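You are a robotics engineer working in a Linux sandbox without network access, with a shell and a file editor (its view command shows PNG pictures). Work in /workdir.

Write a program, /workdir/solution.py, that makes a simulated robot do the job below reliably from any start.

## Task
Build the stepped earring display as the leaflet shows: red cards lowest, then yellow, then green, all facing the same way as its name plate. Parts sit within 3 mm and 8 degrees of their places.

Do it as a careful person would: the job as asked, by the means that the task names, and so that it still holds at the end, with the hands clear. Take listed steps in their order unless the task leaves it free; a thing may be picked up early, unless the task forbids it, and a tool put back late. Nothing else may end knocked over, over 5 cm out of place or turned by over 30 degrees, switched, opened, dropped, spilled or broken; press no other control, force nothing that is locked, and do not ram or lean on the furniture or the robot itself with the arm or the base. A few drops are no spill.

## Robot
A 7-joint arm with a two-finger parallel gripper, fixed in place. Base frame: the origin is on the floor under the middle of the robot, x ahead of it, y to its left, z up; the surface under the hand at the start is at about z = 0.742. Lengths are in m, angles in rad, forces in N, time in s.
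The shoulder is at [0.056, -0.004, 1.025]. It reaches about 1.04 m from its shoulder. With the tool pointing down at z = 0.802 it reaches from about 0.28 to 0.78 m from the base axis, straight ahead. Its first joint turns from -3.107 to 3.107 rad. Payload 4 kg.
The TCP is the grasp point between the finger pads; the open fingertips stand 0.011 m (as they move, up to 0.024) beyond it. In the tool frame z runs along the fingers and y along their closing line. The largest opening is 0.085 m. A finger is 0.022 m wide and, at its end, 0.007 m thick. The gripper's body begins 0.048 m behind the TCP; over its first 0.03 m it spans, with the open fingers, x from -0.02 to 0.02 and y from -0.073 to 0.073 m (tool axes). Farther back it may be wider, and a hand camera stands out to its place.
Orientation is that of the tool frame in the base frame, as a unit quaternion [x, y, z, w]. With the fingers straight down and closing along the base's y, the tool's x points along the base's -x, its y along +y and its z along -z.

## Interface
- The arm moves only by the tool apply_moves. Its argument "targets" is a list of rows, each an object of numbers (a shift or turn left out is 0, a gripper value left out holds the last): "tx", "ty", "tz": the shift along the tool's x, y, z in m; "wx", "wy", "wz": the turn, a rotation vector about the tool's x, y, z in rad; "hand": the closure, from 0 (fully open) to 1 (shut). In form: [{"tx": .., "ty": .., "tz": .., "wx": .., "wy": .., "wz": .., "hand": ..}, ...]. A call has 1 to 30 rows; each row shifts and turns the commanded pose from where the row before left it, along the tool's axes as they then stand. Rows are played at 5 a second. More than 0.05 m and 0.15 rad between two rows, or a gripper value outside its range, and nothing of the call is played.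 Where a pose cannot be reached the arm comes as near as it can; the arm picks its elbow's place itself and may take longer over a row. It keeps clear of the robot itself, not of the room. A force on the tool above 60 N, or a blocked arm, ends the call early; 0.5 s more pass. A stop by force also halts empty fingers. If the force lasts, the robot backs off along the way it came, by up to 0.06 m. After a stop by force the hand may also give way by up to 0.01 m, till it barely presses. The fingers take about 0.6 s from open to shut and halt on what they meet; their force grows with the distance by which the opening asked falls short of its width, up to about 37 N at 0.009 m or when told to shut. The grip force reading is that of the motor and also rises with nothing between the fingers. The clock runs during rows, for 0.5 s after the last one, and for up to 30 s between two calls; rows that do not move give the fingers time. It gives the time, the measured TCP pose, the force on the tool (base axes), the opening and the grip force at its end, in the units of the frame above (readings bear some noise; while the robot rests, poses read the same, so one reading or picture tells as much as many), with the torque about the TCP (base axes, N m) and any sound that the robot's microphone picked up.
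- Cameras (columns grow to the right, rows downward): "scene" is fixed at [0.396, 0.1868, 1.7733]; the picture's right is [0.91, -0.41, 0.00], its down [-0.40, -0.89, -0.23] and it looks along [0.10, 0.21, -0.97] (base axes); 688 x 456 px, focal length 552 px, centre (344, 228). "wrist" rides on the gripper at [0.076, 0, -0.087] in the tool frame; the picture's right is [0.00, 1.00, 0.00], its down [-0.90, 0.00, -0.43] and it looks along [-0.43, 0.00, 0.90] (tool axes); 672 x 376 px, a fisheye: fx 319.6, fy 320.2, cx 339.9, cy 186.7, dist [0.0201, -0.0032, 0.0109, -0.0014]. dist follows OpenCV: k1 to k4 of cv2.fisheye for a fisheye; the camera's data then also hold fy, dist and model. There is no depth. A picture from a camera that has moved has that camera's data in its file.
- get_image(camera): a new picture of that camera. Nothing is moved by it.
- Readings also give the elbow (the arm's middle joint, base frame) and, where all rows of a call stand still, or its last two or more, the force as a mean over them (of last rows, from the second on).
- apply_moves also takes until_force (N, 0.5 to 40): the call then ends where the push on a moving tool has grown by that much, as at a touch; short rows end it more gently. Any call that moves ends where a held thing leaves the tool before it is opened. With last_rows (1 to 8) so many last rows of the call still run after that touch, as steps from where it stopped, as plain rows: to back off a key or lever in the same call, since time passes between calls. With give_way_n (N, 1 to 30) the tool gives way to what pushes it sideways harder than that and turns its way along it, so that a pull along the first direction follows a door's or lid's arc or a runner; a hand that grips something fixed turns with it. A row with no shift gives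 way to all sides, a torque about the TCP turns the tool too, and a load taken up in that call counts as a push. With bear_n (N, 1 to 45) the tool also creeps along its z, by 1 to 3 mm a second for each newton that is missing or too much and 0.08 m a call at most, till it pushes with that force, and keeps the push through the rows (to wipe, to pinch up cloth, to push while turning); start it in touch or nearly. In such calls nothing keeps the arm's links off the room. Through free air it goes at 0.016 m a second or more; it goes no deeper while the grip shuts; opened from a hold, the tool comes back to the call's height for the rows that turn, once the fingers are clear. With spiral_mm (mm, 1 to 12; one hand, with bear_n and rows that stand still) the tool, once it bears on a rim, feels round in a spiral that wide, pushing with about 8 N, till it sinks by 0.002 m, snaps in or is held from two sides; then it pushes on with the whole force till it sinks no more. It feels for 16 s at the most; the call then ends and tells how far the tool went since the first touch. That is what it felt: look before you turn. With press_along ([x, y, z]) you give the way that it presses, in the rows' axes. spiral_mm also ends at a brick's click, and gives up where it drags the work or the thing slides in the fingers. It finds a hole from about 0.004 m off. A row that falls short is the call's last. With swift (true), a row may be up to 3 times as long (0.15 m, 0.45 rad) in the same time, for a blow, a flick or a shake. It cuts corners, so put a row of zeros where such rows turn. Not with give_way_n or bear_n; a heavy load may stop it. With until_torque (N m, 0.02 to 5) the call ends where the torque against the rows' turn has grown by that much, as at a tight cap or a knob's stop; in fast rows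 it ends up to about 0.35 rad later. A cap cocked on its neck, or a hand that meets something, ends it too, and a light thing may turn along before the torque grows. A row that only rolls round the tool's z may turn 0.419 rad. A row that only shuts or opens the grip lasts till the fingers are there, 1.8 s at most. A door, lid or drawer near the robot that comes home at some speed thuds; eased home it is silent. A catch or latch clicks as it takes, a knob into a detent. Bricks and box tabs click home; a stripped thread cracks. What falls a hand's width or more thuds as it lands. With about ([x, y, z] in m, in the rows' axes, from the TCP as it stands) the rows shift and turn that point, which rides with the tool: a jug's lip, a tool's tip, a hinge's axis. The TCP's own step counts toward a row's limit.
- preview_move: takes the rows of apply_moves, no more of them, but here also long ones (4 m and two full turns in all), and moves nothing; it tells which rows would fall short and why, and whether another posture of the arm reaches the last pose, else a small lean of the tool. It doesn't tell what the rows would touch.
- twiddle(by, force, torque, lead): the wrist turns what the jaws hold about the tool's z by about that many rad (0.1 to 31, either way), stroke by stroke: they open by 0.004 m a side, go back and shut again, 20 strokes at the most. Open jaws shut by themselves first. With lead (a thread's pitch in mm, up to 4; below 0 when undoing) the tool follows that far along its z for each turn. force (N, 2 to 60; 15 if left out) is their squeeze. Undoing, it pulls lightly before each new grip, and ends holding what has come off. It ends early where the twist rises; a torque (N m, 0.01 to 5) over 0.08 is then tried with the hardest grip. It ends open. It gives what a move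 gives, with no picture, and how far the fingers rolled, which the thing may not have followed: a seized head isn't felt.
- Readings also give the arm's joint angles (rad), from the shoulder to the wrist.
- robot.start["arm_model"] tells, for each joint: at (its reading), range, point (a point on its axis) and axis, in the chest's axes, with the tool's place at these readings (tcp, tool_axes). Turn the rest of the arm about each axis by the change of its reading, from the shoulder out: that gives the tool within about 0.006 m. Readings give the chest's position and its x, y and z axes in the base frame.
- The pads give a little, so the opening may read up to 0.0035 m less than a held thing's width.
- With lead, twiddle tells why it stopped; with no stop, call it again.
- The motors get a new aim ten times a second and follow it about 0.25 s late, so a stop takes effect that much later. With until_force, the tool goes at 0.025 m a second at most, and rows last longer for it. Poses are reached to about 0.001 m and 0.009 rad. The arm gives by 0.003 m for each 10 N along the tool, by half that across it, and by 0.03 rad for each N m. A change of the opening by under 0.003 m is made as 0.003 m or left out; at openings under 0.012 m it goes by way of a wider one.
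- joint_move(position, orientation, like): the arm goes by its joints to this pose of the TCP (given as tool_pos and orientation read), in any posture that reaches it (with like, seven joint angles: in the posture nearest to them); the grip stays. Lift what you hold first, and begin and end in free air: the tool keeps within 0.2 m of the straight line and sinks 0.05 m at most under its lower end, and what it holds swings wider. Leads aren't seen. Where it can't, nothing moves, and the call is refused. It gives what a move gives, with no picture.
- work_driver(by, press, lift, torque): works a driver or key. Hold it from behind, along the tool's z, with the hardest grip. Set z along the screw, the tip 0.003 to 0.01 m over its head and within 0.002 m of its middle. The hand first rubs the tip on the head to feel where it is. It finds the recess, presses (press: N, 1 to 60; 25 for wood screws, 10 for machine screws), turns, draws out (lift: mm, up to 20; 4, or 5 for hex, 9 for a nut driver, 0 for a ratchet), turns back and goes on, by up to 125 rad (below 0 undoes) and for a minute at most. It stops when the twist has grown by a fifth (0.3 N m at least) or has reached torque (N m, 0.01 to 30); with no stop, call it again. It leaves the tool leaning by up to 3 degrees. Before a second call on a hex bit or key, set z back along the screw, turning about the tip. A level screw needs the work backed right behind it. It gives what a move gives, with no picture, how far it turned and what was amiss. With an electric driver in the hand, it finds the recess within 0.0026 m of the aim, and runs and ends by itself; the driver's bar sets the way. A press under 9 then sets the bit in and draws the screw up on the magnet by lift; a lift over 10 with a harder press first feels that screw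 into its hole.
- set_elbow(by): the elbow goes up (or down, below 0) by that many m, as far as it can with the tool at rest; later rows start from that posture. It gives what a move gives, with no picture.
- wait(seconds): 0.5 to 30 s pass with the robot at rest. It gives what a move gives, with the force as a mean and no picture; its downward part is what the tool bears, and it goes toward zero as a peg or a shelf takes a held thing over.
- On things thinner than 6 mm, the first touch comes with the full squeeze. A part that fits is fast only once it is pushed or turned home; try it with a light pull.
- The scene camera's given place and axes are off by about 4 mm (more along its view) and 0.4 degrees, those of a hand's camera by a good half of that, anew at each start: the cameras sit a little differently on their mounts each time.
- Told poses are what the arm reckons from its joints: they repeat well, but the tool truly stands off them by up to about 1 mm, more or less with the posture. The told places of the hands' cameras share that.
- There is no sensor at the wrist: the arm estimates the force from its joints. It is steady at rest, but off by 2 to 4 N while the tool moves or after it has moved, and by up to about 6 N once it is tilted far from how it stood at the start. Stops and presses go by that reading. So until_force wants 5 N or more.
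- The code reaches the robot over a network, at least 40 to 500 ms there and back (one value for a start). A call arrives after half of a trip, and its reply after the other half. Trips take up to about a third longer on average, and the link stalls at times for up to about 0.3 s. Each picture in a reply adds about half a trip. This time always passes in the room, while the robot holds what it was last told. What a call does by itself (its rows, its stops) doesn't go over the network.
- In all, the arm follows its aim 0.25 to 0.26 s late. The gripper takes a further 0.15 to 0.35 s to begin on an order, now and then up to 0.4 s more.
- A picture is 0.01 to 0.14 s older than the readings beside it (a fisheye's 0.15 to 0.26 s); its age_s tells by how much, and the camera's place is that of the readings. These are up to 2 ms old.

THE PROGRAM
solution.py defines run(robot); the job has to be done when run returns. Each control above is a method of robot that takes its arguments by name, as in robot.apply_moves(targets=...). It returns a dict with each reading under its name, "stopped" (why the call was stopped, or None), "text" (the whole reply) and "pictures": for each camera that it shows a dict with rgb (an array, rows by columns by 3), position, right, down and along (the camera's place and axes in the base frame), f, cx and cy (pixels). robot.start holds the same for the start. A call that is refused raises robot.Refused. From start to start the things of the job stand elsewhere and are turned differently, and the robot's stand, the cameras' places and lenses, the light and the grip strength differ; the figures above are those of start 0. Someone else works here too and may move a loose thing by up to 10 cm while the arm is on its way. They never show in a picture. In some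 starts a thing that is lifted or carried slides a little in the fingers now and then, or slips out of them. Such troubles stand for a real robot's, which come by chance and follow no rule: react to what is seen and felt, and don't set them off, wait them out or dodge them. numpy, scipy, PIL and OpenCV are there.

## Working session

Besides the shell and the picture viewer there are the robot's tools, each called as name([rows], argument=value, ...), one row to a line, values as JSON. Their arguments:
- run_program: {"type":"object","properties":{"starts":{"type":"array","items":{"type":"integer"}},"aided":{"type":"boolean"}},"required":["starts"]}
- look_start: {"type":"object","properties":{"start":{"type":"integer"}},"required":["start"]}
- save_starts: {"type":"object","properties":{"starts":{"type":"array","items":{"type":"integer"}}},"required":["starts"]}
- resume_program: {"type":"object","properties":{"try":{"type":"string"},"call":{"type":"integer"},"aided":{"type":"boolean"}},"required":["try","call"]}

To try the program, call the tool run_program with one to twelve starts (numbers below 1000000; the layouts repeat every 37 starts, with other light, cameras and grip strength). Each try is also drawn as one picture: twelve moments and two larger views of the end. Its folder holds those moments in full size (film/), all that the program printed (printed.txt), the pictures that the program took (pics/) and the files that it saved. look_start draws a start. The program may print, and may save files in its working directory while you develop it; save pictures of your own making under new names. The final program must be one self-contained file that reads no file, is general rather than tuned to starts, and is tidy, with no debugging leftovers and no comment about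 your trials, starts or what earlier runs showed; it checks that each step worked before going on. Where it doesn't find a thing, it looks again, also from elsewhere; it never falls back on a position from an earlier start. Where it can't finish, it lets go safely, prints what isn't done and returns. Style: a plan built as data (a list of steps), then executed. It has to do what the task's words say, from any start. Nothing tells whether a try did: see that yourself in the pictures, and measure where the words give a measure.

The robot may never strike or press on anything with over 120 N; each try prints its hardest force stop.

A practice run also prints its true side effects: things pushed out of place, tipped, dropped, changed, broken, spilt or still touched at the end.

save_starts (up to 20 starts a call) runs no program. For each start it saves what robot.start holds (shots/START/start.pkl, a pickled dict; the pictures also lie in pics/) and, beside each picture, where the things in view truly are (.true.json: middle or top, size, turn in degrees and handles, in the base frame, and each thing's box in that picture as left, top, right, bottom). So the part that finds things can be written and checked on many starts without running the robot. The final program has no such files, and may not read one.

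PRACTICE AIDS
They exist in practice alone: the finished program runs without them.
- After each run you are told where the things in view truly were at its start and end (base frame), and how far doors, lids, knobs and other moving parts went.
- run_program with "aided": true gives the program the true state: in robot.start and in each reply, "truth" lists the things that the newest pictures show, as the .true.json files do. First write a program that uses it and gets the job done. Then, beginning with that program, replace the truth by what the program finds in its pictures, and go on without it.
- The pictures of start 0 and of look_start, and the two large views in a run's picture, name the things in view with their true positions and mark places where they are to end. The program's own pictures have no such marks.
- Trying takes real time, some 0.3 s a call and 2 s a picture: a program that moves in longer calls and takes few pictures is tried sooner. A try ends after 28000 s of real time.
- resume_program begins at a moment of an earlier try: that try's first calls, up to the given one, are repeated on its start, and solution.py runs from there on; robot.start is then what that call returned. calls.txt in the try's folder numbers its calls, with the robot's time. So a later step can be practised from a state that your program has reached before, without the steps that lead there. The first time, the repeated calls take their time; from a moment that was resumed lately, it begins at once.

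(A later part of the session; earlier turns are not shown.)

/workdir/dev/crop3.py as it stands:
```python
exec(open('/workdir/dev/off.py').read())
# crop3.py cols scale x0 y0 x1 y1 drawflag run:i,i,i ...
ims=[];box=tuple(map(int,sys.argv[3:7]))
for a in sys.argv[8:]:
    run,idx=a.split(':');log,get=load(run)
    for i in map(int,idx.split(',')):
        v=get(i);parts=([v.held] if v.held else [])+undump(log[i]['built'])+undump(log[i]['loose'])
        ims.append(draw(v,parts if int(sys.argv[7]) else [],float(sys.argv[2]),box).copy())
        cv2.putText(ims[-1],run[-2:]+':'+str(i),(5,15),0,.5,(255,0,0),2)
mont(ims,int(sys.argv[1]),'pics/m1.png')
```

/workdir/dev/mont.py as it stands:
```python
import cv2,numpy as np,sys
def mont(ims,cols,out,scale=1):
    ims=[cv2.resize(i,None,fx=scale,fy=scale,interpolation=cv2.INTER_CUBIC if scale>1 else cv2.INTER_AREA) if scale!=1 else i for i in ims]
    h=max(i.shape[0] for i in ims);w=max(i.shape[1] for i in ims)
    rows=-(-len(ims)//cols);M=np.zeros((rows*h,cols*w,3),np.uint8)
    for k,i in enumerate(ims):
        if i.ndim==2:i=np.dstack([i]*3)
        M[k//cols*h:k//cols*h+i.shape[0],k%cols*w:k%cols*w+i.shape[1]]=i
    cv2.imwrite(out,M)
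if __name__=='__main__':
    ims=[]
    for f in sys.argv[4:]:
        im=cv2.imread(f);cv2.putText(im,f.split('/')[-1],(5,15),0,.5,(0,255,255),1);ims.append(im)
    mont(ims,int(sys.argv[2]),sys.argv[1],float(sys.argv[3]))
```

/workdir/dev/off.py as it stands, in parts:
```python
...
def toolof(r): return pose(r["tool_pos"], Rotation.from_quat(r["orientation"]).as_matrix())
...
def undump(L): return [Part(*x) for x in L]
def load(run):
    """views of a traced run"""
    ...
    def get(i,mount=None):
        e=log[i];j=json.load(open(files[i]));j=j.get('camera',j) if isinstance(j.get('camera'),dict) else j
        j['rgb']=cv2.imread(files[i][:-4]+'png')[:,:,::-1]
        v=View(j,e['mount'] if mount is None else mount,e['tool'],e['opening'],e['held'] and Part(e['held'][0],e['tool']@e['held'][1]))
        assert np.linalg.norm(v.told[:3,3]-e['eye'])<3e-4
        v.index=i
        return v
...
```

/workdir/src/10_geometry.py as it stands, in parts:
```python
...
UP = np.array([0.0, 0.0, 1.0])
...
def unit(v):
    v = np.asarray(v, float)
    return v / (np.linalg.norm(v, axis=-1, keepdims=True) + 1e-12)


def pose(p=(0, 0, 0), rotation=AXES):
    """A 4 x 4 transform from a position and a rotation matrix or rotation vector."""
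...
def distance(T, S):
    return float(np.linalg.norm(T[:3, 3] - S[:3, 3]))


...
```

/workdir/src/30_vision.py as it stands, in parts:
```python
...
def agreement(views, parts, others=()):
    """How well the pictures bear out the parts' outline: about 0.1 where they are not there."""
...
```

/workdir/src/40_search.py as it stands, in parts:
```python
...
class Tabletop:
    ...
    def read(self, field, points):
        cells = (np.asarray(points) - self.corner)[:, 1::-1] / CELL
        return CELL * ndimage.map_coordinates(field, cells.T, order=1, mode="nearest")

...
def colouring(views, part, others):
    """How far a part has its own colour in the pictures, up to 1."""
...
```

View /workdir/pics/m1.png

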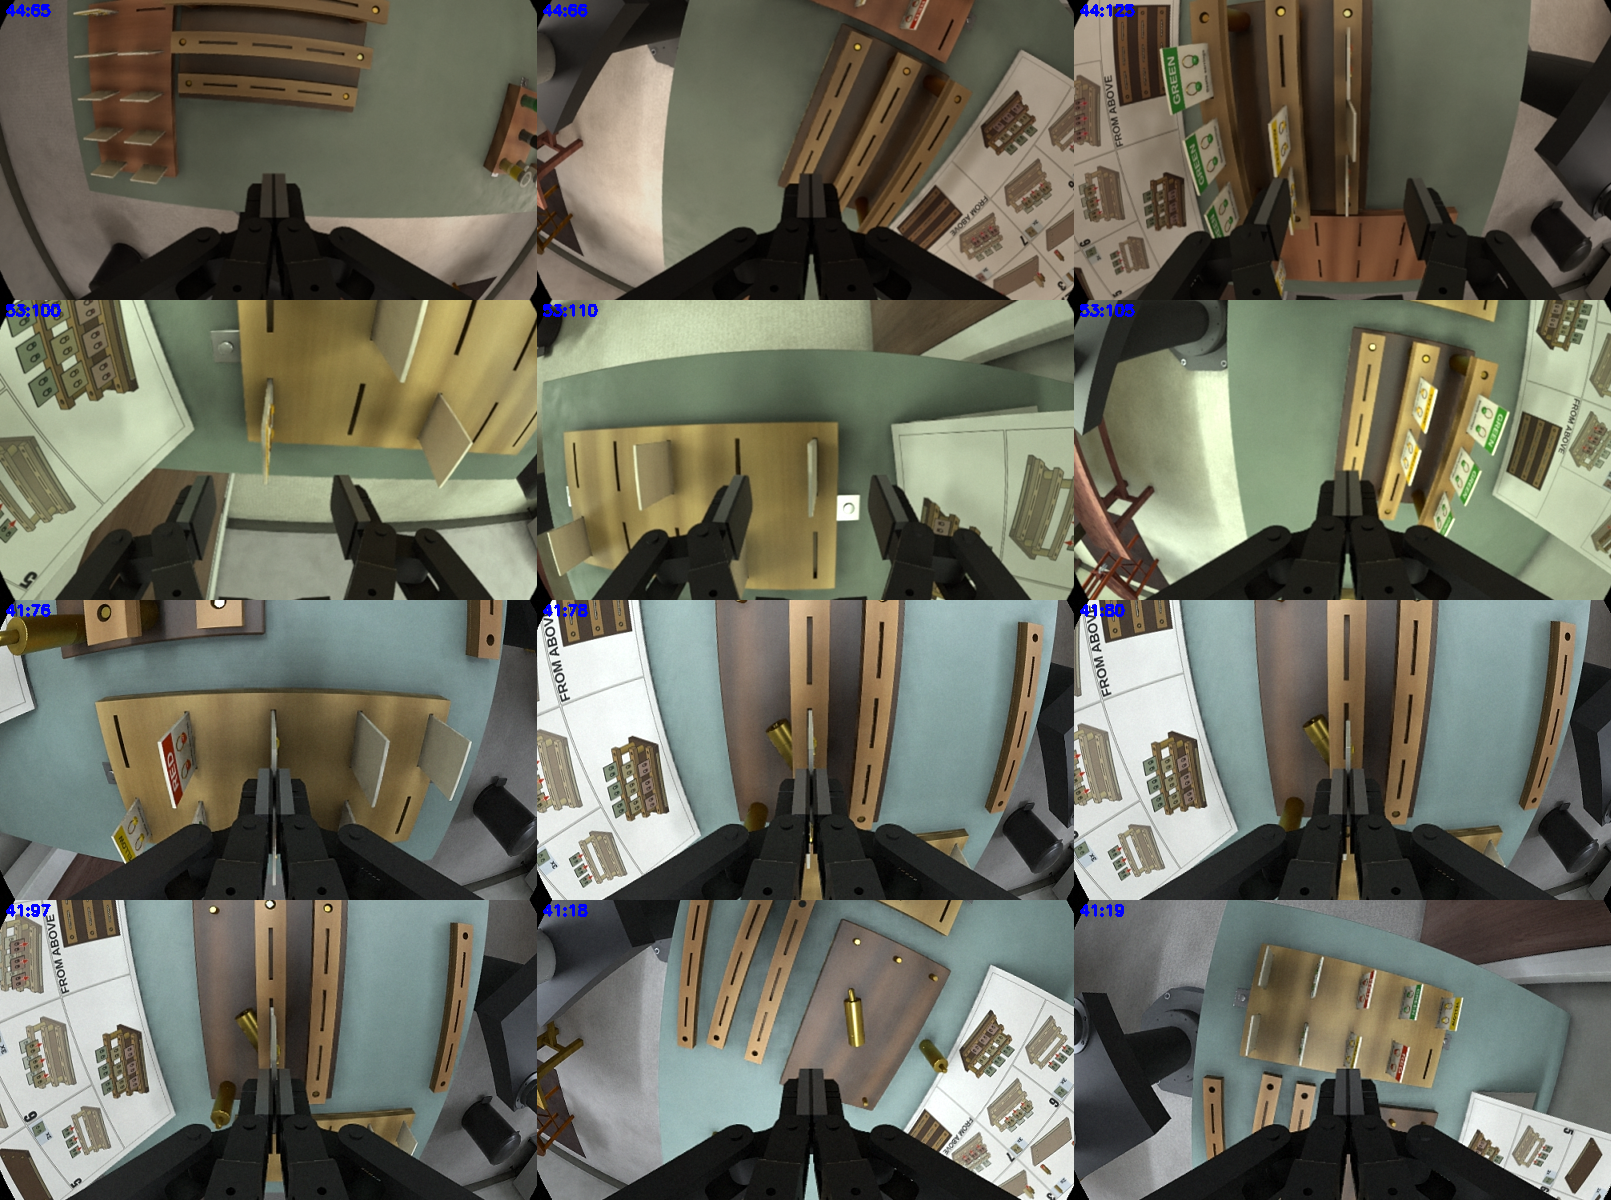

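```bash
cd /workdir && cat > dev/t6.py <<'E'
exec(open('/workdir/dev/off.py').read())
for d in sorted(glob.glob('runs/01[67]*')):
    run=os.path.basename(d);log,get=load(run)
    calls=pickle.load(open(d+'/calls.pkl','rb'))
    print(run,'grip %.0f'%max(c[3].get('grasp_force',0) for c in calls))
    idx=[i for i,e in enumerate(log) if 'look_again' in e['tag']]
    for i in idx[::8][:1]:
        views=[get(k) for k in range(i,i+8)];before=undump(log[i]['loose']);built=undump(log[min(i+8,len(log)-1)]['built']);after=undump(log[min(i+8,len(log)-1)]['loose'])
        print('   ',*['%s%s:%.0f/%.0f'%(p.kind[0],'' if any(distance(p.pose,q.pose)<.004 and p.kind==q.kind for q in after) else '!!',100*agreement(views,[p],built+before),100*colouring(views,p,built+before)) for p in before],len(after))
E
python dev/t6.py; python dev/crop3.py 8 2.5 300 120 380 240 0 017*t44:120,121,122,123,124 017*t41:76,77,78,79,80,89,91,96,97,98,99
```

```text
016_start10 grip 31
    r:89/99 r:89/99 r:89/99 s:68/97 y:70/83 y:72/96 y:70/96 r:68/95 g:65/90 g:68/92 r:63/85 g:61/87 r:64/88 13
016_start11 grip 32
    r!!:23/41 r:88/99 y:67/91 g:66/97 y:68/96 y:61/93 r:64/88 g:65/96 r:70/88 g:62/94 r:60/87 11
016_start14 grip 33
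    r:91/99 r:90/99 r:90/99 s:73/83 s:62/97 y:64/96 y:66/83 r:63/76 r:60/84 r:64/91 g:60/93 g:69/96 y:62/92 g:62/95 14
016_start19 grip 31
    y:70/90 y:69/88 r:65/90 r:67/90 y:68/88 r:63/90 g:62/78 7
016_start21 grip 30
    r:88/99 y:65/85 r:64/94 g:62/90 y:60/84 r:56/87 r:69/77 g:57/77 y:71/80 g:48/85 10
016_start9 grip 41
    r:89/98 r:90/99 r:90/99 s:62/81 g:66/85 y:67/96 r:68/95 r:66/83 r:65/94 g:66/94 y:68/87 g:68/93 y:65/82 13
017_start40 grip 27
017_start41 grip 31
    r:89/99 r:89/99 r:89/99 t:77/95 s:70/84 s:67/65 r:66/77 r:65/87 g:62/78 g:63/83 g:63/79 y:57/76 y:62/95 y:61/91 r:53/78 15
017_start42 grip 42
017_start43 grip 38
017_start44 grip 20
    y!!:69/94 y:69/96 r:69/95 y:61/97 g:60/95 r:65/91 g:63/96 r:67/94 8
017_start47 grip 26
    r:92/99 r:91/99 r:89/99 y:79/90 y:77/96 r:76/84 r:70/84 g:71/94 y:72/96 g:72/86 r:71/79 g:69/88 12
017_start48 grip 35
017_start53 grip 44
    r:64/87 r:73/86 r:64/94 5
017_start58 grip 22
017_start59 grip 38
    r:90/99 r!!:21/40 r:90/99 r:65/88 y:67/96 y:58/90 y:62/94 g:63/77 r:64/83 g:58/89 r!!:54/82 g:51/88 11
017_start68 grip 42
017_start71 grip 29
    r!!:13/35 g:62/97 g:65/94 y:66/93 y:67/76 r:63/68 r:64/61 y:59/96 g:60/91 r:60/57 10
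```

View /workdir/pics/m1.png

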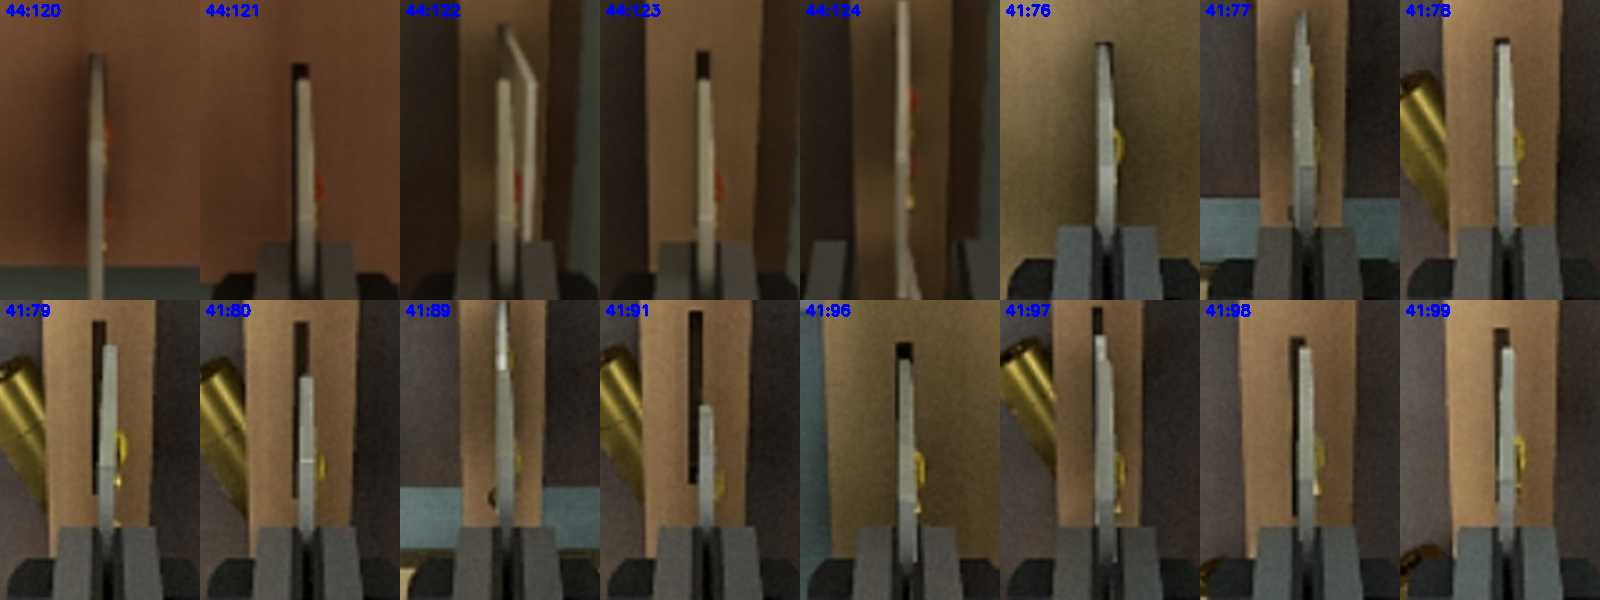

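```bash
cd /workdir && cat > dev/t7.py <<'E'
exec(open('/workdir/dev/off.py').read())
G=[];P=[]
for d in sorted(glob.glob('runs/'+sys.argv[1]+'*')):
    calls=[c for c in pickle.load(open(d+'/calls.pkl','rb')) if 'tool_pos' in c[3] and c[1]!='get_image']
    cmd=None;H=[]
    for n,name,k,r in calls:
        T=toolof(r)
        if name!='apply_moves' or cmd is None: cmd=T;H=[];continue
        rows=k['targets']
        for w in rows: cmd=cmd@pose([w.get(a,0) for a in('tx','ty','tz')],[w.get(a,0) for a in('wx','wy','wz')])
        out=unit(T[:3,3]*[1,1,0]-[.056,0,0]);tan=np.cross(UP,out)
        e=T[:3,3]-cmd[:3,3];e=np.array([e@out,e@tan])*1000
        step=np.linalg.norm([rows[-1].get(a,0) for a in('tx','ty','tz')])
        if k.get('until_force')==8 and len(H)>=3 and T[2,2]<-0.999:
            if step>0.003 and not r['stopped']: G.append([*H[-3],*H[-2],*H[-1],*e])
            elif step<0.0021 and r['opening']<.004: P.append([*H[-3],*H[-2],*H[-1],*e,(T[2,3]-cmd[2,3])*1000-8])
        H.append(e)
        if r['stopped'] or 'bear_n' in k: cmd=T;H=[]
G=np.array(G);P=np.array(P)
for name,A in (('grip',G),('press home',P[P[:,-1]<4]),('press rim',P[P[:,-1]>4])):
    print(name,len(A),'mean',A.mean(0),'sd',A.std(0))
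    for ax in (0,1):
        X=np.column_stack([A[:,ax],A[:,2+ax],A[:,4+ax],np.ones(len(A))]);y=A[:,6+ax]
        c=np.linalg.lstsq(X,y,rcond=None)[0];print('  ',c,'res %.2f'%(y-X@c).std(),'vs hover %.2f %.2f'%((y-X[:,2]).mean(),(y-X[:,2]).std()))
E
python dev/t7.py 01[67]
```

```text
grip 257 mean [-0.38  0.2  -0.6   0.2  -0.44  0.22 -0.59  0.25] sd [1.2  1.14 1.31 1.23 1.32 1.24 1.4  1.24]
   [ 0.11  0.38  0.56 -0.08] res 0.41 vs hover -0.15 0.44
   [0.22 0.48 0.3  0.04] res 0.36 vs hover 0.03 0.44
press home 86 mean [-0.42 -0.21 -0.4  -0.05 -0.42 -0.1  -0.05 -0.07 -0.61] sd [0.77 0.93 0.82 1.03 0.91 1.01 1.01 1.08 2.5 ]
   [ 0.16 -0.14  1.02  0.39] res 0.36 vs hover 0.37 0.36
   [0.47 0.14 0.45 0.08] res 0.38 vs hover 0.03 0.43
press rim 34 mean [-0.51 -0.32 -0.52 -0.   -0.53 -0.14  0.03 -0.19 11.12] sd [0.76 0.84 0.67 0.95 0.91 1.   1.05 0.99 2.36]
   [ 0.59 -0.31  0.82  0.6 ] res 0.43 vs hover 0.55 0.49
   [0.44 0.07 0.49 0.02] res 0.41 vs hover -0.05 0.45
```

```bash
cd /workdir && for k in post rail card; do echo $k PLACED $(cat runs/017*/out.txt | awk -v k=$k '/^(tall|short|rail|red|green|yellow) /{c=($0~k)} c&&/PLACED/{print $NF}' | sort -n | head -22); echo $k CHECK $(grep -h "^CHECK.*$k" runs/017*/out.txt | awk '{print $NF}' | sort -n | head -30);  echo $k held $(cat runs/017*/out.txt | awk -v k=$k '/^(tall|short|rail|red|green|yellow) /{c=($0~k)} c&&/held/{print $0}' | sed 's/.*\] //' | cut -d' ' -f1| sort -n | head -12); echo $k part $(cat runs/017*/out.txt | awk -v k=$k '/^(tall|short|rail|red|green|yellow) /{c=($0~k)} c&&/^  part/{print $NF}' | sort -n | head -12); done; echo display $(grep -h "^  display" runs/017*/out.txt | awk '{print $NF}' | sort -n | head -12); grep -h plate runs/017*/out.txt | cut -c1-32 | tr '\n' ' '; grep -h -B2 "not where" runs/017*/out.txt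; python - <<'E'
import pickle,glob,numpy as np
for d in sorted(glob.glob('/workdir/runs/017*')):
    q=np.array([c[3]['joint angles'] for c in pickle.load(open(d+'/calls.pkl','rb')) if 'joint angles' in c[3]]);print(d[-2:],q.min(0).round(1),q.max(0).round(1))
E
```

```text
post PLACED -0.11 0.28 0.50 0.55 0.56 0.56 0.57 0.59 0.59 0.61 0.62 0.62 0.62 0.64 0.65 0.65 0.65 0.65 0.65 0.65 0.66 0.67
post CHECK -0.20 -0.16 -0.11 -0.11 -0.10 -0.10 -0.09 -0.06 -0.06 -0.02 -0.01 -0.01 -0.00 -0.00 0.00 0.00 0.00 0.01 0.03 0.04 0.04 0.05 0.05 0.06 0.06 0.07 0.07 0.08 0.08 0.09
post held 0.30 0.31 0.35 0.37 0.37 0.37 0.38 0.39 0.40 0.40 0.40
post part 0.57 0.57 0.58 0.59 0.60 0.62 0.62 0.62 0.63 0.63 0.63 0.65
rail PLACED 0.13 0.14 0.22 0.86 0.86 0.87 0.88 0.88 0.88 0.89 0.89 0.90 0.90 0.90 0.91 0.91 0.91 0.91 0.91 0.91 0.92 0.92
rail CHECK 0.69 0.70 0.71 0.71 0.71 0.72 0.73 0.74 0.74 0.74 0.75 0.75 0.75 0.75 0.75 0.75 0.75 0.75 0.76 0.76 0.76 0.76 0.76 0.76 0.76 0.76 0.76 0.77 0.77 0.77
rail held 0.69 0.69 0.70 0.74 0.74 0.75 0.76 0.76 0.76 0.76
rail part 0.04 0.11 0.13 0.83 0.86 0.87 0.88 0.88 0.88 0.89 0.89 0.89
card PLACED 0.08 0.16 0.16 0.64 0.66 0.67 0.68 0.68 0.69 0.70 0.70 0.70 0.70 0.71 0.71 0.71 0.71 0.72 0.73 0.73 0.74 0.74
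card CHECK 0.26 0.26 0.26 0.27 0.27 0.27 0.28 0.31 0.31 0.36 0.54 0.56 0.56 0.59 0.60 0.60 0.61 0.61 0.61 0.62 0.62 0.63 0.63 0.63 0.63 0.63 0.64 0.64 0.64 0.64
card held
card part 0.34 0.36 0.58 0.61 0.61 0.64 0.66 0.67 0.67 0.68 0.68 0.69
display 0.40 0.43 0.45 0.45 0.47 0.48 0.49 0.50 0.53 0.54 0.54 0.54
plate 2.281710386276245 2.281710 plate 2.1702630519866943 2.17026 plate 2.6741952896118164 2.67419 plate 2.5196564197540283 2.51965 plate 2.6943624019622803 2.69436 plate 2.5755255222320557 2.57552 plate 1.0194673538208008 1.06058 plate 2.1241469383239746 2.12414 plate 1.640882968902588 1.640882 plate 0.9890639781951904 0.82260 plate 0.9460323452949524 0.88688 plate 2.147636890411377 2.147636   part 50 [-0.9 -0.9  0.1 -0.   0.   1.8] 0.91
  part 51 [-0.  -1.  -0.1 -0.  -0.   1.6] 0.13
TROUBLE the rail is not where it was
--
  part 41 [-0.   0.1  0.1  0.   0.  -0.4] 0.92
  part 42 [ 0.1 -0.9  0.2  0.  -0.  -2.2] 0.11
TROUBLE the rail is not where it was
--
  part 57 [-0.4  0.4 -0.  -0.  -0.  -0.5] 0.88
  part 58 [ 0.   0.1 -0.2 -0.  -0.  -0.2] 0.04
TROUBLE the rail is not where it was
40 [ 0.4  0.3 -0.5  0.2 -0.8  0.6 -2.3] [1.6 1.2 0.8 2.  0.8 1.8 2.3]
41 [ 0.1  0.2 -1.3  0.2 -0.8  0.5 -2.4] [1.5 1.2 0.9 2.  1.1 1.7 1.6]
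42 [ 0.3  0.2 -0.4  0.3 -0.9  0.5 -2.1] [1.6 1.2 0.9 2.1 0.8 1.8 2.3]
43 [-0.   0.2 -0.4  0.3 -0.9  0.5 -2.1] [1.4 1.2 0.9 2.1 0.8 1.8 2.4]
44 [ 0.2  0.2 -0.5  0.6 -0.9  0.5 -2. ] [1.7 1.2 1.1 2.1 0.8 1.6 2.2]
47 [-0.1  0.3 -0.8  0.2 -0.8  0.6 -2. ] [1.2 1.3 0.8 1.9 0.7 1.8 2.3]
48 [ 0.1  0.3 -1.   0.3 -0.8  0.4 -2.2] [1.6 1.4 0.9 2.  0.9 1.9 2.4]
53 [-0.1  0.3 -1.1  0.2 -0.8  0.6 -2.3] [1.2 1.4 0.8 2.  1.  1.8 2.3]
58 [-0.   0.2 -1.2  0.3 -0.8  0.6 -2.2] [1.7 1.2 0.9 2.1 1.  1.7 1.7]
59 [ 0.3  0.3 -1.   0.2 -0.9  0.4 -2.2] [1.8 1.4 0.8 2.  0.9 1.9 2.2]
68 [ 0.5  0.3 -0.8  0.2 -0.8  0.4 -2.3] [1.8 1.3 0.8 2.  1.  1.9 2.3]
71 [ 0.   0.3 -0.5  0.3 -0.9  0.5 -1.8] [1.4 1.3 1.  2.  0.7 1.8 2.3]
```

```bash
cd /workdir && ls && wc -l src/*.py dev/*.py && cat build.sh && cat src/00_head.py src/10_geometry.py src/20_parts.py
```

```text
build.sh
dev
pics
runs
shots
solution.py
src
start0
   25 src/00_head.py
  175 src/10_geometry.py
  127 src/20_parts.py
  214 src/30_vision.py
  179 src/40_search.py
  143 src/50_arm.py
  142 src/60_bench.py
   79 src/70_grasp.py
  332 src/80_builder.py
   35 src/90_plan.py
  102 dev/ba.py
   10 dev/collect.py
    7 dev/crop.py
    9 dev/crop2.py
   10 dev/crop3.py
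    4 dev/ed.py
   40 dev/lib0.py
   14 dev/mont.py
   48 dev/off.py
   31 dev/t1.py
    6 dev/t2.py
   19 dev/t3.py
   16 dev/t4.py
   26 dev/t5.py
    9 dev/t6.py
   24 dev/t7.py
   36 dev/trace.py
   16 dev/v0.py
 1878 total
#!/bin/sh
cd /workdir && cat src/*.py dev/trace.py > solution.py && python -c "import solution" && rm -rf __pycache__
"""Builds the stepped earring display.

The job is the list PLAN at the end of this file. Every part is found in pictures, measured by
fitting its outline to them, carried to its seat, lowered until it touches and then checked.
Lengths are in metres, angles in radians, and poses are 4 x 4 transforms.
"""

import itertools
from collections import namedtuple
from functools import cached_property, lru_cache

import cv2
import numpy as np
from scipy import ndimage
from scipy.spatial.transform import Rotation


class Trouble(Exception):
    """A step did not work out; it may be tried again."""


class Dropped(Trouble):
    """The part has left the fingers."""


# ---------------------------------------------------------------- geometry

UP = np.array([0.0, 0.0, 1.0])
AXES = np.eye(3)


def unit(v):
    v = np.asarray(v, float)
    return v / (np.linalg.norm(v, axis=-1, keepdims=True) + 1e-12)


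def pose(p=(0, 0, 0), rotation=AXES):
    """A 4 x 4 transform from a position and a rotation matrix or rotation vector."""
    rotation = np.asarray(rotation, float)
    T = np.eye(4)
    T[:3, :3] = rotation if rotation.ndim == 2 else cv2.Rodrigues(rotation)[0]
    T[:3, 3] = p
    return T


def shift(x=0.0, y=0.0, z=0.0):
    return pose((x, y, z))


def turn(x=0.0, y=0.0, z=0.0):
    return pose(rotation=(x, y, z))


def inverse(T):
    return np.linalg.inv(T)


def apply(T, points):
    return np.asarray(points, float) @ T[:3, :3].T + T[:3, 3]


def moved(T, by=(0, 0, 0), spin=(0, 0, 0)):
    """T shifted, and turned about its own origin, along the axes of the frame it is given in."""
    return pose(T[:3, 3] + by, pose(rotation=spin)[:3, :3] @ T[:3, :3])


def raised(T, height):
    return moved(T, height * UP)


def leant(T, angle, depth):
    """T leaning about its x in a seat of this depth."""
    return T @ shift(z=depth / 2) @ turn(x=angle) @ shift(z=-depth / 2)


def difference(T, S):
    """The shift and the rotation vector with which moved() takes S to T."""
    return T[:3, 3] - S[:3, 3], Rotation.from_matrix(T[:3, :3] @ S[:3, :3].T).as_rotvec()


def distance(T, S):
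    return float(np.linalg.norm(T[:3, 3] - S[:3, 3]))


def heading(T):
    return float(np.arctan2(T[1, 0], T[0, 0]))


def tilt(T):
    return float(np.arccos(np.clip(T[2, 2], -1, 1)))


def levelled(T):
    return pose(T[:3, 3], (0, 0, heading(T)))


def wrap(angle):
    return (angle + np.pi) % (2 * np.pi) - np.pi


def edge_rows(points, along, inward, dark):
    """Edge samples as rows: point, tangent, inward direction, 1 where the inside is darker."""
    rows = np.empty((len(points), 10))
    rows[:, 0:3], rows[:, 3:6], rows[:, 6:9], rows[:, 9] = points, along, inward, dark
    return rows


def line(a, b, inward, spacing, dark=0):
    count = max(2.0, np.linalg.norm(b - a) / spacing)
    s = np.linspace(0.6 / count, 1 - 0.6 / count, max(4, int(count)))[:, None]
    return edge_rows(a + s * (b - a), unit(b - a), inward, dark)


def circle(centre, radius, spacing, dark=0):
    count = max(12, int(round(2 * np.pi * radius / spacing)))
    angle = np.arange(count) * 2 * np.pi / count
    out = np.column_stack([np.cos(angle), np.sin(angle), np.zeros(count)])
    return edge_rows(centre + radius * out, np.cross(UP, out), -out, dark)


class Box:
    def __init__(self, low, high, spacing=0.004):
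        self.low, self.high, self.spacing = np.array(low, float), np.array(high, float), spacing

    def edges(self, eye):
        rows = []
        ends = (self.low, self.high)
        faces = (eye < self.low, eye > self.high)
        for i, j, k in ((0, 1, 2), (1, 2, 0), (2, 0, 1)):
            for s, t in itertools.product((0, 1), repeat=2):
                if faces[s][j] or faces[t][k]:
                    a = self.low.copy()
                    a[j], a[k] = ends[s][j], ends[t][k]
                    b = a.copy()
                    b[i] = self.high[i]
                    rows.append(line(a, b, (1 - 2 * s) * AXES[j] + (1 - 2 * t) * AXES[k], self.spacing))
        return rows

    def hides(self, eye, points, grow):
        ray = points - eye + 1e-12
        a, b = (self.low - grow - eye) / ray, (self.high + grow - eye) / ray
        enter, leave = np.minimum(a, b).max(1), np.maximum(a, b).min(1)
        return (enter < leave) & (enter < 1) & (leave > 0)

    def gap(self, points):
        """Distance of points from the solid, below zero inside it."""
        d = np.maximum(self.low - points, points - self.high)
        return np.linalg.norm(np.maximum(d, 0), axis=1) + np.minimum(d.max(1), 0)

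    def skin(self, spacing):
        ticks = [np.linspace(a, b, max(2, int(np.ceil((b - a) / spacing)) + 1))
                 for a, b in zip(self.low, self.high)]
        points = np.stack(np.meshgrid(*ticks), -1).reshape(-1, 3)
        return points[self.gap(points) > -1e-9]


class Cylinder:
    """Stands along z on the point foot; its upper rim may be chamfered."""

    def __init__(self, foot, radius, height, chamfer=0.0, spacing=0.0015):
        self.foot, self.radius, self.height = np.array(foot, float), radius, height
        self.chamfer, self.spacing = chamfer, spacing

    def edges(self, eye):
        to_eye = eye - self.foot
        far = max(np.hypot(*to_eye[:2]), 1.001 * self.radius)
        shoulder = (self.height - self.chamfer) * UP
        rows = []
        for centre, radius, open_end in (
                (self.foot, self.radius, to_eye[2] < 0),
                (self.foot + self.height * UP, self.radius - self.chamfer, to_eye[2] > self.height)):
            rim = circle(centre, radius, self.spacing)
            rows.append(rim if open_end else rim[-rim[:, 6:9] @ to_eye > radius])
        for side in (-1, 1):
            angle = np.arctan2(to_eye[1], to_eye[0]) + side * np.arccos(self.radius / far)
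            out = np.array([np.cos(angle), np.sin(angle), 0])
            start = self.foot + self.radius * out
            rows.append(line(start, start + shoulder, -out, self.spacing))
        return rows

    def hides(self, eye, points, grow):
        ray, start = points - eye + 1e-12, eye - self.foot
        a, b = (ray[:, :2] ** 2).sum(1), ray[:, :2] @ start[:2]
        root = np.sqrt(np.maximum(b * b - a * (start[:2] @ start[:2] - (self.radius + grow) ** 2), 0))
        low, high = (-grow - start[2]) / ray[:, 2], (self.height + grow - start[2]) / ray[:, 2]
        enter = np.maximum((-b - root) / a, np.minimum(low, high))
        leave = np.minimum((-b + root) / a, np.maximum(low, high))
        return (enter < leave) & (enter < 1) & (leave > 0)

    def gap(self, points):
        q = points - self.foot
        d = np.column_stack([np.hypot(q[:, 0], q[:, 1]) - self.radius,
                             np.maximum(-q[:, 2], q[:, 2] - self.height)])
        return np.linalg.norm(np.maximum(d, 0), axis=1) + np.minimum(d.max(1), 0)

    def skin(self, spacing):
        heights = np.linspace(0, self.height, int(np.ceil(self.height / spacing)) + 1)
        return np.vstack([circle(self.foot + z * UP, self.radius, spacing)[:, :3] for z in heights])


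# ---------------------------------------------------------------- the parts
# A part's origin is the middle of its underside. Its front, if it has one, looks along -y.

BOARD = 0.016             # thickness of the base and of a rail
PIN = 0.014               # height of the pins on the base and on the posts
PIN_X = 0.105
ROW_PITCH = 0.055
RISE = 0.030              # from one row to the next
SLOT_PITCH = 0.062
SLOT_DEPTH = 0.011
SLOT_FLOOR = BOARD - SLOT_DEPTH
POST_RADIUS = 0.0108
CARD_HEIGHT = 0.060
BAND = 0.016              # the coloured strip at the top of a card's front
COLOURS = ("red", "yellow", "green")

# marks: (edge samples, normal of the face that bears them); width: what the jaws span;
# depth: how far the part sinks from its first touch until it is home
Shape = namedtuple("Shape", "family solids marks height width depth")


def pin(x, y, z):
    return Cylinder((x, y, z), 0.0038, PIN, chamfer=0.0008)


def base_shape():
    pins = [pin(side * PIN_X, row * ROW_PITCH, BOARD) for side in (-1, 1) for row in (-1, 0, 1)]
    return Shape("base", [Box((-0.125, -0.08, 0), (0.125, 0.08, BOARD))] + pins, [], BOARD, 0.16, 0)


def post_shape(height):
    solids = [Cylinder((0, 0, 0), POST_RADIUS, height), pin(0, 0, height)]
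    return Shape("post", solids, [], height, 0.022, PIN)


def rail_shape():
    rows = [circle(np.array([side * PIN_X, 0, BOARD]), 0.00445, 0.0015, dark=1) for side in (-1, 1)]
    for slot, side in itertools.product((-1, 0, 1), (-1, 1)):
        flank = np.array([slot * SLOT_PITCH, side * 0.00175, BOARD])
        end = np.array([slot * SLOT_PITCH + side * 0.0228, 0, BOARD])
        rows.append(line(flank - 0.021 * AXES[0], flank + 0.021 * AXES[0], -side * AXES[1], 0.003, dark=1))
        rows.append(line(end - 0.0007 * AXES[1], end + 0.0007 * AXES[1], -side * AXES[0], 0.0004, dark=1))
    body = Box((-0.12, -0.013, 0), (0.12, 0.013, BOARD))
    return Shape("rail", [body], [(np.vstack(rows), UP)], BOARD, 0.026, PIN)


def card_shape():
    body = Box((-0.022, -0.0012, 0), (0.022, 0.0012, CARD_HEIGHT), spacing=0.0015)
    middle = np.array([0, -0.0012, CARD_HEIGHT - BAND])
    border = line(middle - 0.02 * AXES[0], middle + 0.02 * AXES[0], UP, 0.003, dark=1)
    return Shape("card", [body], [(border, -AXES[1])], CARD_HEIGHT, 0.0024, SLOT_DEPTH)


SHAPES = {"base": base_shape(), "rail": rail_shape(),
          "short post": post_shape(RISE), "tall post": post_shape(2 * RISE),
          **{f"{colour} card": card_shape() for colour in COLOURS}}
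SLOT_WALLS = Box((-0.03, -0.013, -0.005), (0.03, 0.013, SLOT_DEPTH))


class Part:
    def __init__(self, kind, at, slotted=False):
        self.kind, self.shape, self.pose = kind, SHAPES[kind], at
        self.slotted = slotted      # a card whose foot is hidden in a slot

    @property
    def middle(self):
        return apply(self.pose, self.shape.height / 2 * UP)

    @property
    def solids(self):
        return self.shape.solids + [SLOT_WALLS] * self.slotted

    def edges(self, eye):
        """The edge samples that face the eye, in the robot's frame."""
        eye = apply(inverse(self.pose), eye)
        rows = [r for solid in self.shape.solids for r in solid.edges(eye)]
        rows += [r[unit(eye - r[:, :3]) @ normal > 0.12] for r, normal in self.shape.marks]
        rows = np.vstack(rows)
        rows[:, :9] = (rows[:, :9].reshape(-1, 3) @ self.pose[:3, :3].T).reshape(-1, 9)
        rows[:, :3] += self.pose[:3, 3]
        return rows

    def hides(self, eye, points, grow):
        back = inverse(self.pose)
        eye, points = apply(back, eye), apply(back, points)
        return np.any([solid.hides(eye, points, grow) for solid in self.solids], axis=0)

    def gap(self, points):
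        points = apply(inverse(self.pose), points)
        return min(float(solid.gap(points).min()) for solid in self.solids)


@lru_cache(maxsize=None)
def skin(kind):
    """Points on a part's surface, in its own frame."""
    return np.vstack([solid.skin(0.008) for solid in SHAPES[kind].solids])


# ---------------------------------------------------------------- the hand

WIDEST = 0.085


def fingertip(opening):
    """How far the fingertips stand beyond the TCP; the fingers swing on 57.5 mm links."""
    return float(np.sqrt(0.0575 ** 2 - (opening / 2 - 0.0057) ** 2)) - 0.033


def finger_boxes(opening):
    inner, tip = opening / 2, fingertip(opening)
    layers = ((0.011, inner + 0.0075, tip - 0.039, tip),
              (0.008, inner + 0.015, tip - 0.040, tip - 0.007),
              (0.014, inner + 0.022, tip - 0.046, tip - 0.038),
              (0.018, inner + 0.034, tip - 0.058, tip - 0.044),
              (0.020, min(inner + 0.048, 0.075), tip - 0.074, tip - 0.056),
              (0.020, min(inner + 0.062, 0.075), -0.1, tip - 0.072))
    return [Box(*np.sort([(-x, side * inner, back), (x, side * outer, front)], axis=0))
            for side in (-1, 1) for x, outer, back, front in layers]


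@lru_cache(maxsize=None)
def hand_skin(opening):
    """Points on the fingers, the palm and the hand's camera, in the tool's frame."""
    bulk = (Cylinder((0, 0, -0.2), 0.045, 0.135), Box((0.05, -0.022, -0.13), (0.1, 0.022, -0.075)))
    return np.vstack([box.skin(0.008) for box in finger_boxes(opening)] + [solid.skin(0.02) for solid in bulk])
```

```bash
cd /workdir && cat src/30_vision.py
```

```text
# ---------------------------------------------------------------- pictures

def ramp(value, low, high):
    return np.clip((value - low) / (high - low), 0, 1)


def sample(image, pixels, how=cv2.INTER_LINEAR):
    """An image's values at an array of pixel places with two leading axes."""
    return cv2.remap(image, np.ascontiguousarray(pixels, np.float32), None, how, borderMode=cv2.BORDER_REPLICATE)


class View:
    """A picture with its camera. tool, opening and held tell what the hand hides in it."""

    def __init__(self, picture, mount, tool=None, opening=None, held=None):
        self.rgb = np.asarray(picture["rgb"], np.float32)
        axes = np.column_stack([picture[key] for key in ("right", "down", "along")])
        self.told = pose(picture["position"], Rotation.from_matrix(axes).as_matrix())
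        self.pose = self.told @ mount
        self.focal = np.array([picture["f"], picture.get("fy", picture["f"])])
        self.centre = np.array([picture["cx"], picture["cy"]]) - 0.5
        self.fisheye = picture.get("dist")
        self.tool, self.opening, self.held = tool, opening, held

    @property
    def eye(self):
        return self.pose[:3, 3]

    def project(self, points):
        q = (points - self.eye) @ self.pose[:3, :3]
        if self.fisheye is None:
            return q[..., :2] / np.maximum(q[..., 2:], 1e-3) * self.focal + self.centre
        radius = np.hypot(q[..., 0], q[..., 1]) + 1e-12
        angle = np.arctan2(radius, q[..., 2])
        bent = angle * np.polyval([*self.fisheye[::-1], 1], np.minimum(angle, 1.5) ** 2)
        return q[..., :2] * (bent / radius)[..., None] * self.focal + self.centre

    def sees(self, points, others=(), owner=None):
        """Which points lie in the picture and are hidden neither by the hand nor by a part."""
        pixels = self.project(points)
        seen = ((pixels > 4) & (pixels < np.array(self.rgb.shape[1::-1]) - 5)).all(1)
        if self.fisheye is not None:
            seen &= np.linalg.norm(pixels - self.centre, axis=1) < 335
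        if self.tool is not None:
            back = inverse(self.tool)
            near = np.flatnonzero(seen & (pixels[:, 1] > self.centre[1]))
            eye, local = apply(back, self.eye), apply(back, points[near])
            for box in finger_boxes(self.opening):
                seen[near] &= ~box.hides(eye, local, 0.001 if owner is self.held is not None else 0.002)
        for part in [*others, self.held]:
            if part is not None and part is not owner:
                seen &= ~part.hides(self.eye, points, 0.0008)
        if owner is not None:
            seen &= ~owner.hides(self.eye, points, -0.0009)
        return seen

    @cached_property
    def grain(self):
        """The direction of the edges as a doubled angle, with a length that grows with contrast."""
        smooth = cv2.GaussianBlur(self.rgb, (0, 0), 0.8)
        gx, gy = (cv2.Sobel(smooth, cv2.CV_32F, *order, scale=1 / 8) for order in ((1, 0), (0, 1)))
        power = (gx * gx + gy * gy).sum(2) + (2.5 + 0.02 * smooth.mean(2)) ** 2
        return np.dstack([(gx * gx - gy * gy).sum(2) / power, 2 * (gx * gy).sum(2) / power])

    @cached_property
    def paint(self):
        """For each kind of surface, how much each pixel looks like it, from 0 to 1."""
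        smooth = cv2.GaussianBlur(self.rgb, (0, 0), 0.7)
        hue, saturation, value = cv2.split(cv2.cvtColor(smooth, cv2.COLOR_RGB2HSV))
        red, green, blue = cv2.split(smooth + 4)
        kernel = np.ones((15, 15), np.uint8)

        def tint(middle, spread, least):
            away = np.abs((hue - middle + 180) % 360 - 180)
            return ramp(away, spread + 8, spread) * ramp(saturation, least, least + 0.15) * ramp(value, 15, 30)

        wood = ramp(red / green, 1.03, 1.15)
        return {"red": tint(3, 17, 0.3), "yellow": tint(48, 12, 0.42), "green": tint(113, 33, 0.15),
                "table": tint(130, 50, 0.02), "wood": wood, "walnut": wood * ramp(green / np.median(green), 1.0, 0.7),
                "ridge": ramp(blue / cv2.morphologyEx(blue, cv2.MORPH_OPEN, kernel[:11, :11]), 1.05, 1.4),
                "groove": ramp(green / cv2.morphologyEx(green, cv2.MORPH_CLOSE, kernel), 0.8, 0.5),
                "glint": ramp(green / cv2.morphologyEx(green, cv2.MORPH_OPEN, kernel), 1.2, 1.8)
                * ramp(green / blue, 1.4, 1.9)}


# ---------------------------------------------------------------- measuring

Outline = namedtuple("Outline", "points pixels normals dark")

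# How far a fit may shift a part along, and turn it about, its own x, y and z.
SLIDING = (0.02, 0.02, 0.0003, 1e-4, 1e-4, 0.2)
LEVEL = (0.02, 0.02, 0.002, 1e-4, 1e-4, 0.2)
LEANING = (0.005, 0.005, 0.0003, 0.1, 1e-4, 0.05)
FLOATING = (0.02, 0.02, 0.02, 1e-4, 1e-4, 0.2)
FREE = (0.01, 0.01, 0.01, 0.1, 0.1, 0.1)
IN_HAND = (0.0002, 0.0001, 0.0001, 0.001, 0.001, 0.001)
IN_SEAT = (0.001, 0.001, 0.0001, 1e-4, 1e-4, 0.005)
IN_SLOT = (0.0007, 0.0003, 0.0003, 0.03, 0.001, 0.005)


def outline(view, parts, others=()):
    """The edges of some parts as this picture should show them."""
    rows = []
    for part in parts:
        edges = part.edges(view.eye)
        edges = edges[np.abs((unit(edges[:, :3] - view.eye) * edges[:, 3:6]).sum(1)) < 0.98]
        near = [other for other in {*parts, *others} if distance(other.pose, part.pose) < 0.25]
        rows.append(edges[view.sees(edges[:, :3], near, part)])
    rows = np.vstack(rows)
    points = rows[:, :3]
    pixels = view.project(points)
    normals = unit(view.project(points + 1e-4 * rows[:, 3:6]) - pixels)[:, ::-1] * [1, -1]
    inward = view.project(points + 1e-4 * rows[:, 6:9]) - pixels
    normals *= np.where((inward * normals).sum(1) < 0, -1, 1)[:, None]
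    return Outline(points, pixels, normals, rows[:, 9])


def support(view, pixels, normals):
    """For rows of pixel places, how far the picture has an edge with that normal at each: -1 to 1."""
    doubled = np.column_stack([normals[:, 0] ** 2 - normals[:, 1] ** 2, 2 * normals.prod(1)])
    return (sample(view.grain, pixels) * doubled).sum(-1)


def agreement(views, parts, others=()):
    """How well the pictures bear out the parts' outline: about 0.1 where they are not there."""
    votes = [np.zeros(10)]
    for view in views:
        seen = outline(view, parts, others)
        if len(seen.points):
            votes.append(support(view, seen.pixels[None], seen.normals)[0])
    return float(np.concatenate(votes).mean())


def best_offset(view, seen, radius):
    """The shift in pixels at which an outline agrees best with the picture."""
    ticks = np.arange(-radius, radius + 1.0)
    offsets = np.stack(np.meshgrid(ticks, ticks), -1).reshape(-1, 2)
    some = slice(None, None, len(seen.points) // 300 + 1)
    score = support(view, seen.pixels[some] + offsets[:, None], seen.normals[some]).mean(1)
    return offsets[np.argmax(score - 0.04 * (offsets ** 2).sum(1) / radius ** 2)]


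def match(view, seen, window, offset):
    """How far along its normal the picture's edge lies from each sample, and how plain it is."""
    steps = np.arange(-window - 2, window + 2.1, 0.5)
    across = seen.pixels[:, None] + offset + steps[:, None] * seen.normals[:, None]
    along = 0.7 * (seen.normals[:, ::-1] * [1, -1])[:, None]
    profile = sum(sample(view.rgb, across + k * along, cv2.INTER_CUBIC) for k in (-1, 0, 1)) / 3
    slope = 2 * ndimage.gaussian_filter1d(profile, 1.3, axis=1, order=1)
    strength = np.where(seen.dark[:, None] > 0, np.maximum(-slope.sum(2) / 1.7, 0), np.linalg.norm(slope, axis=2))
    before, here, after, steps = strength[:, :-2], strength[:, 1:-1], strength[:, 2:], steps[1:-1]
    merit = ((here >= before) & (here > after) & (np.abs(steps) <= window)) * np.sqrt(here)
    rows, best = np.arange(len(here)), (merit * np.exp(-(steps / window) ** 2)).argmax(1)
    before, here, after = before[rows, best], here[rows, best], after[rows, best]
    fine = np.clip(0.25 * (before - after) / np.minimum(before - 2 * here + after, -1e-6), -0.5, 0.5)
    return steps[best] + fine, ramp(here, 3, 13) * (merit[rows, best] > 0)


def fit(views, groups, freedom, others=(), radius=5, calibrate=False):
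    """Moves each rigid group of parts until its outline lies on the edges in the pictures.

    radius is how many pixels the outlines may be off at first. With calibrate, the camera's
    seat on the hand is fitted too and the views are corrected by it.
    """
    everything = [*others, *itertools.chain(*groups)]
    spread = np.concatenate([np.tile(freedom, len(groups)), np.tile([2e-4] * 3 + [3e-4] * 3, len(views)),
                             np.repeat([0.004, 0.008] if calibrate else [1e-7, 1e-7], 3)])
    total = np.zeros(len(spread))
    starts = [view.pose for view in views]
    for reach, window in ((radius, 3), (radius // 2, 3), (0, 3), (0, 2), (0, 1.5), (0, 1.5)):
        normal, right = np.diag(spread ** -2.0), -total / spread ** 2
        for (v, view), (g, group) in itertools.product(enumerate(views), enumerate(groups)):
            seen = outline(view, group, everything)
            if len(seen.points) < 8:
                continue
            offset = best_offset(view, seen, reach) if reach else np.zeros(2)
            miss, weight = match(view, seen, window, offset)
            weight = weight / (1 + (4 * miss / window) ** 2) / 0.5 ** 2
            slope = np.column_stack([((view.project(seen.points + 1e-5 * axis) - seen.pixels) * seen.normals).sum(1)
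                                     for axis in AXES]) / 1e-5
            own, camera = group[0].pose[:3, :3], view.pose[:3, :3]
            twist, swing = (np.cross(seen.points - centre, slope) for centre in (group[0].pose[:3, 3], view.eye))
            jacobian = np.hstack([slope @ own, twist @ own, -slope, -swing, -slope @ camera, -swing @ camera])
            blocks = (g, len(groups) + v, len(groups) + len(views))
            columns = np.concatenate([np.arange(6) + 6 * block for block in blocks])
            normal[np.ix_(columns, columns)] += jacobian.T @ (jacobian * weight[:, None])
            right[columns] += jacobian.T @ (weight * (miss + seen.normals @ offset))
        change = np.linalg.solve(normal, right)
        total += change
        for group, twist in zip(groups, change.reshape(-1, 2, 3)):
            carry(group, group[0].pose @ pose(*twist))
        mount = pose(*total[-6:].reshape(2, 3))
        for view, start, twist in zip(views, starts, total.reshape(-1, 2, 3)[len(groups):]):
            view.pose = moved(start, *twist) @ mount
    for view, start in zip(views, starts):
        view.pose = start @ mount


def fit_in_slot(views, card, others):
    """Fits a card that is thought to be upright but may lean either way in its slot."""
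    def leaning(angle):
        return Part(card.kind, leant(card.pose, angle, SLOT_DEPTH), slotted=True)

    card.pose = max(map(leaning, np.linspace(-0.12, 0.12, 13)), key=lambda part: agreement(views, [part], others)).pose
    fit(views, [[card]], IN_SLOT, others, radius=0)


def carry(group, goal):
    """Puts a group's first part at goal; the others ride along."""
    motion = goal @ inverse(group[0].pose)
    for part in group:
        part.pose = motion @ part.pose
```

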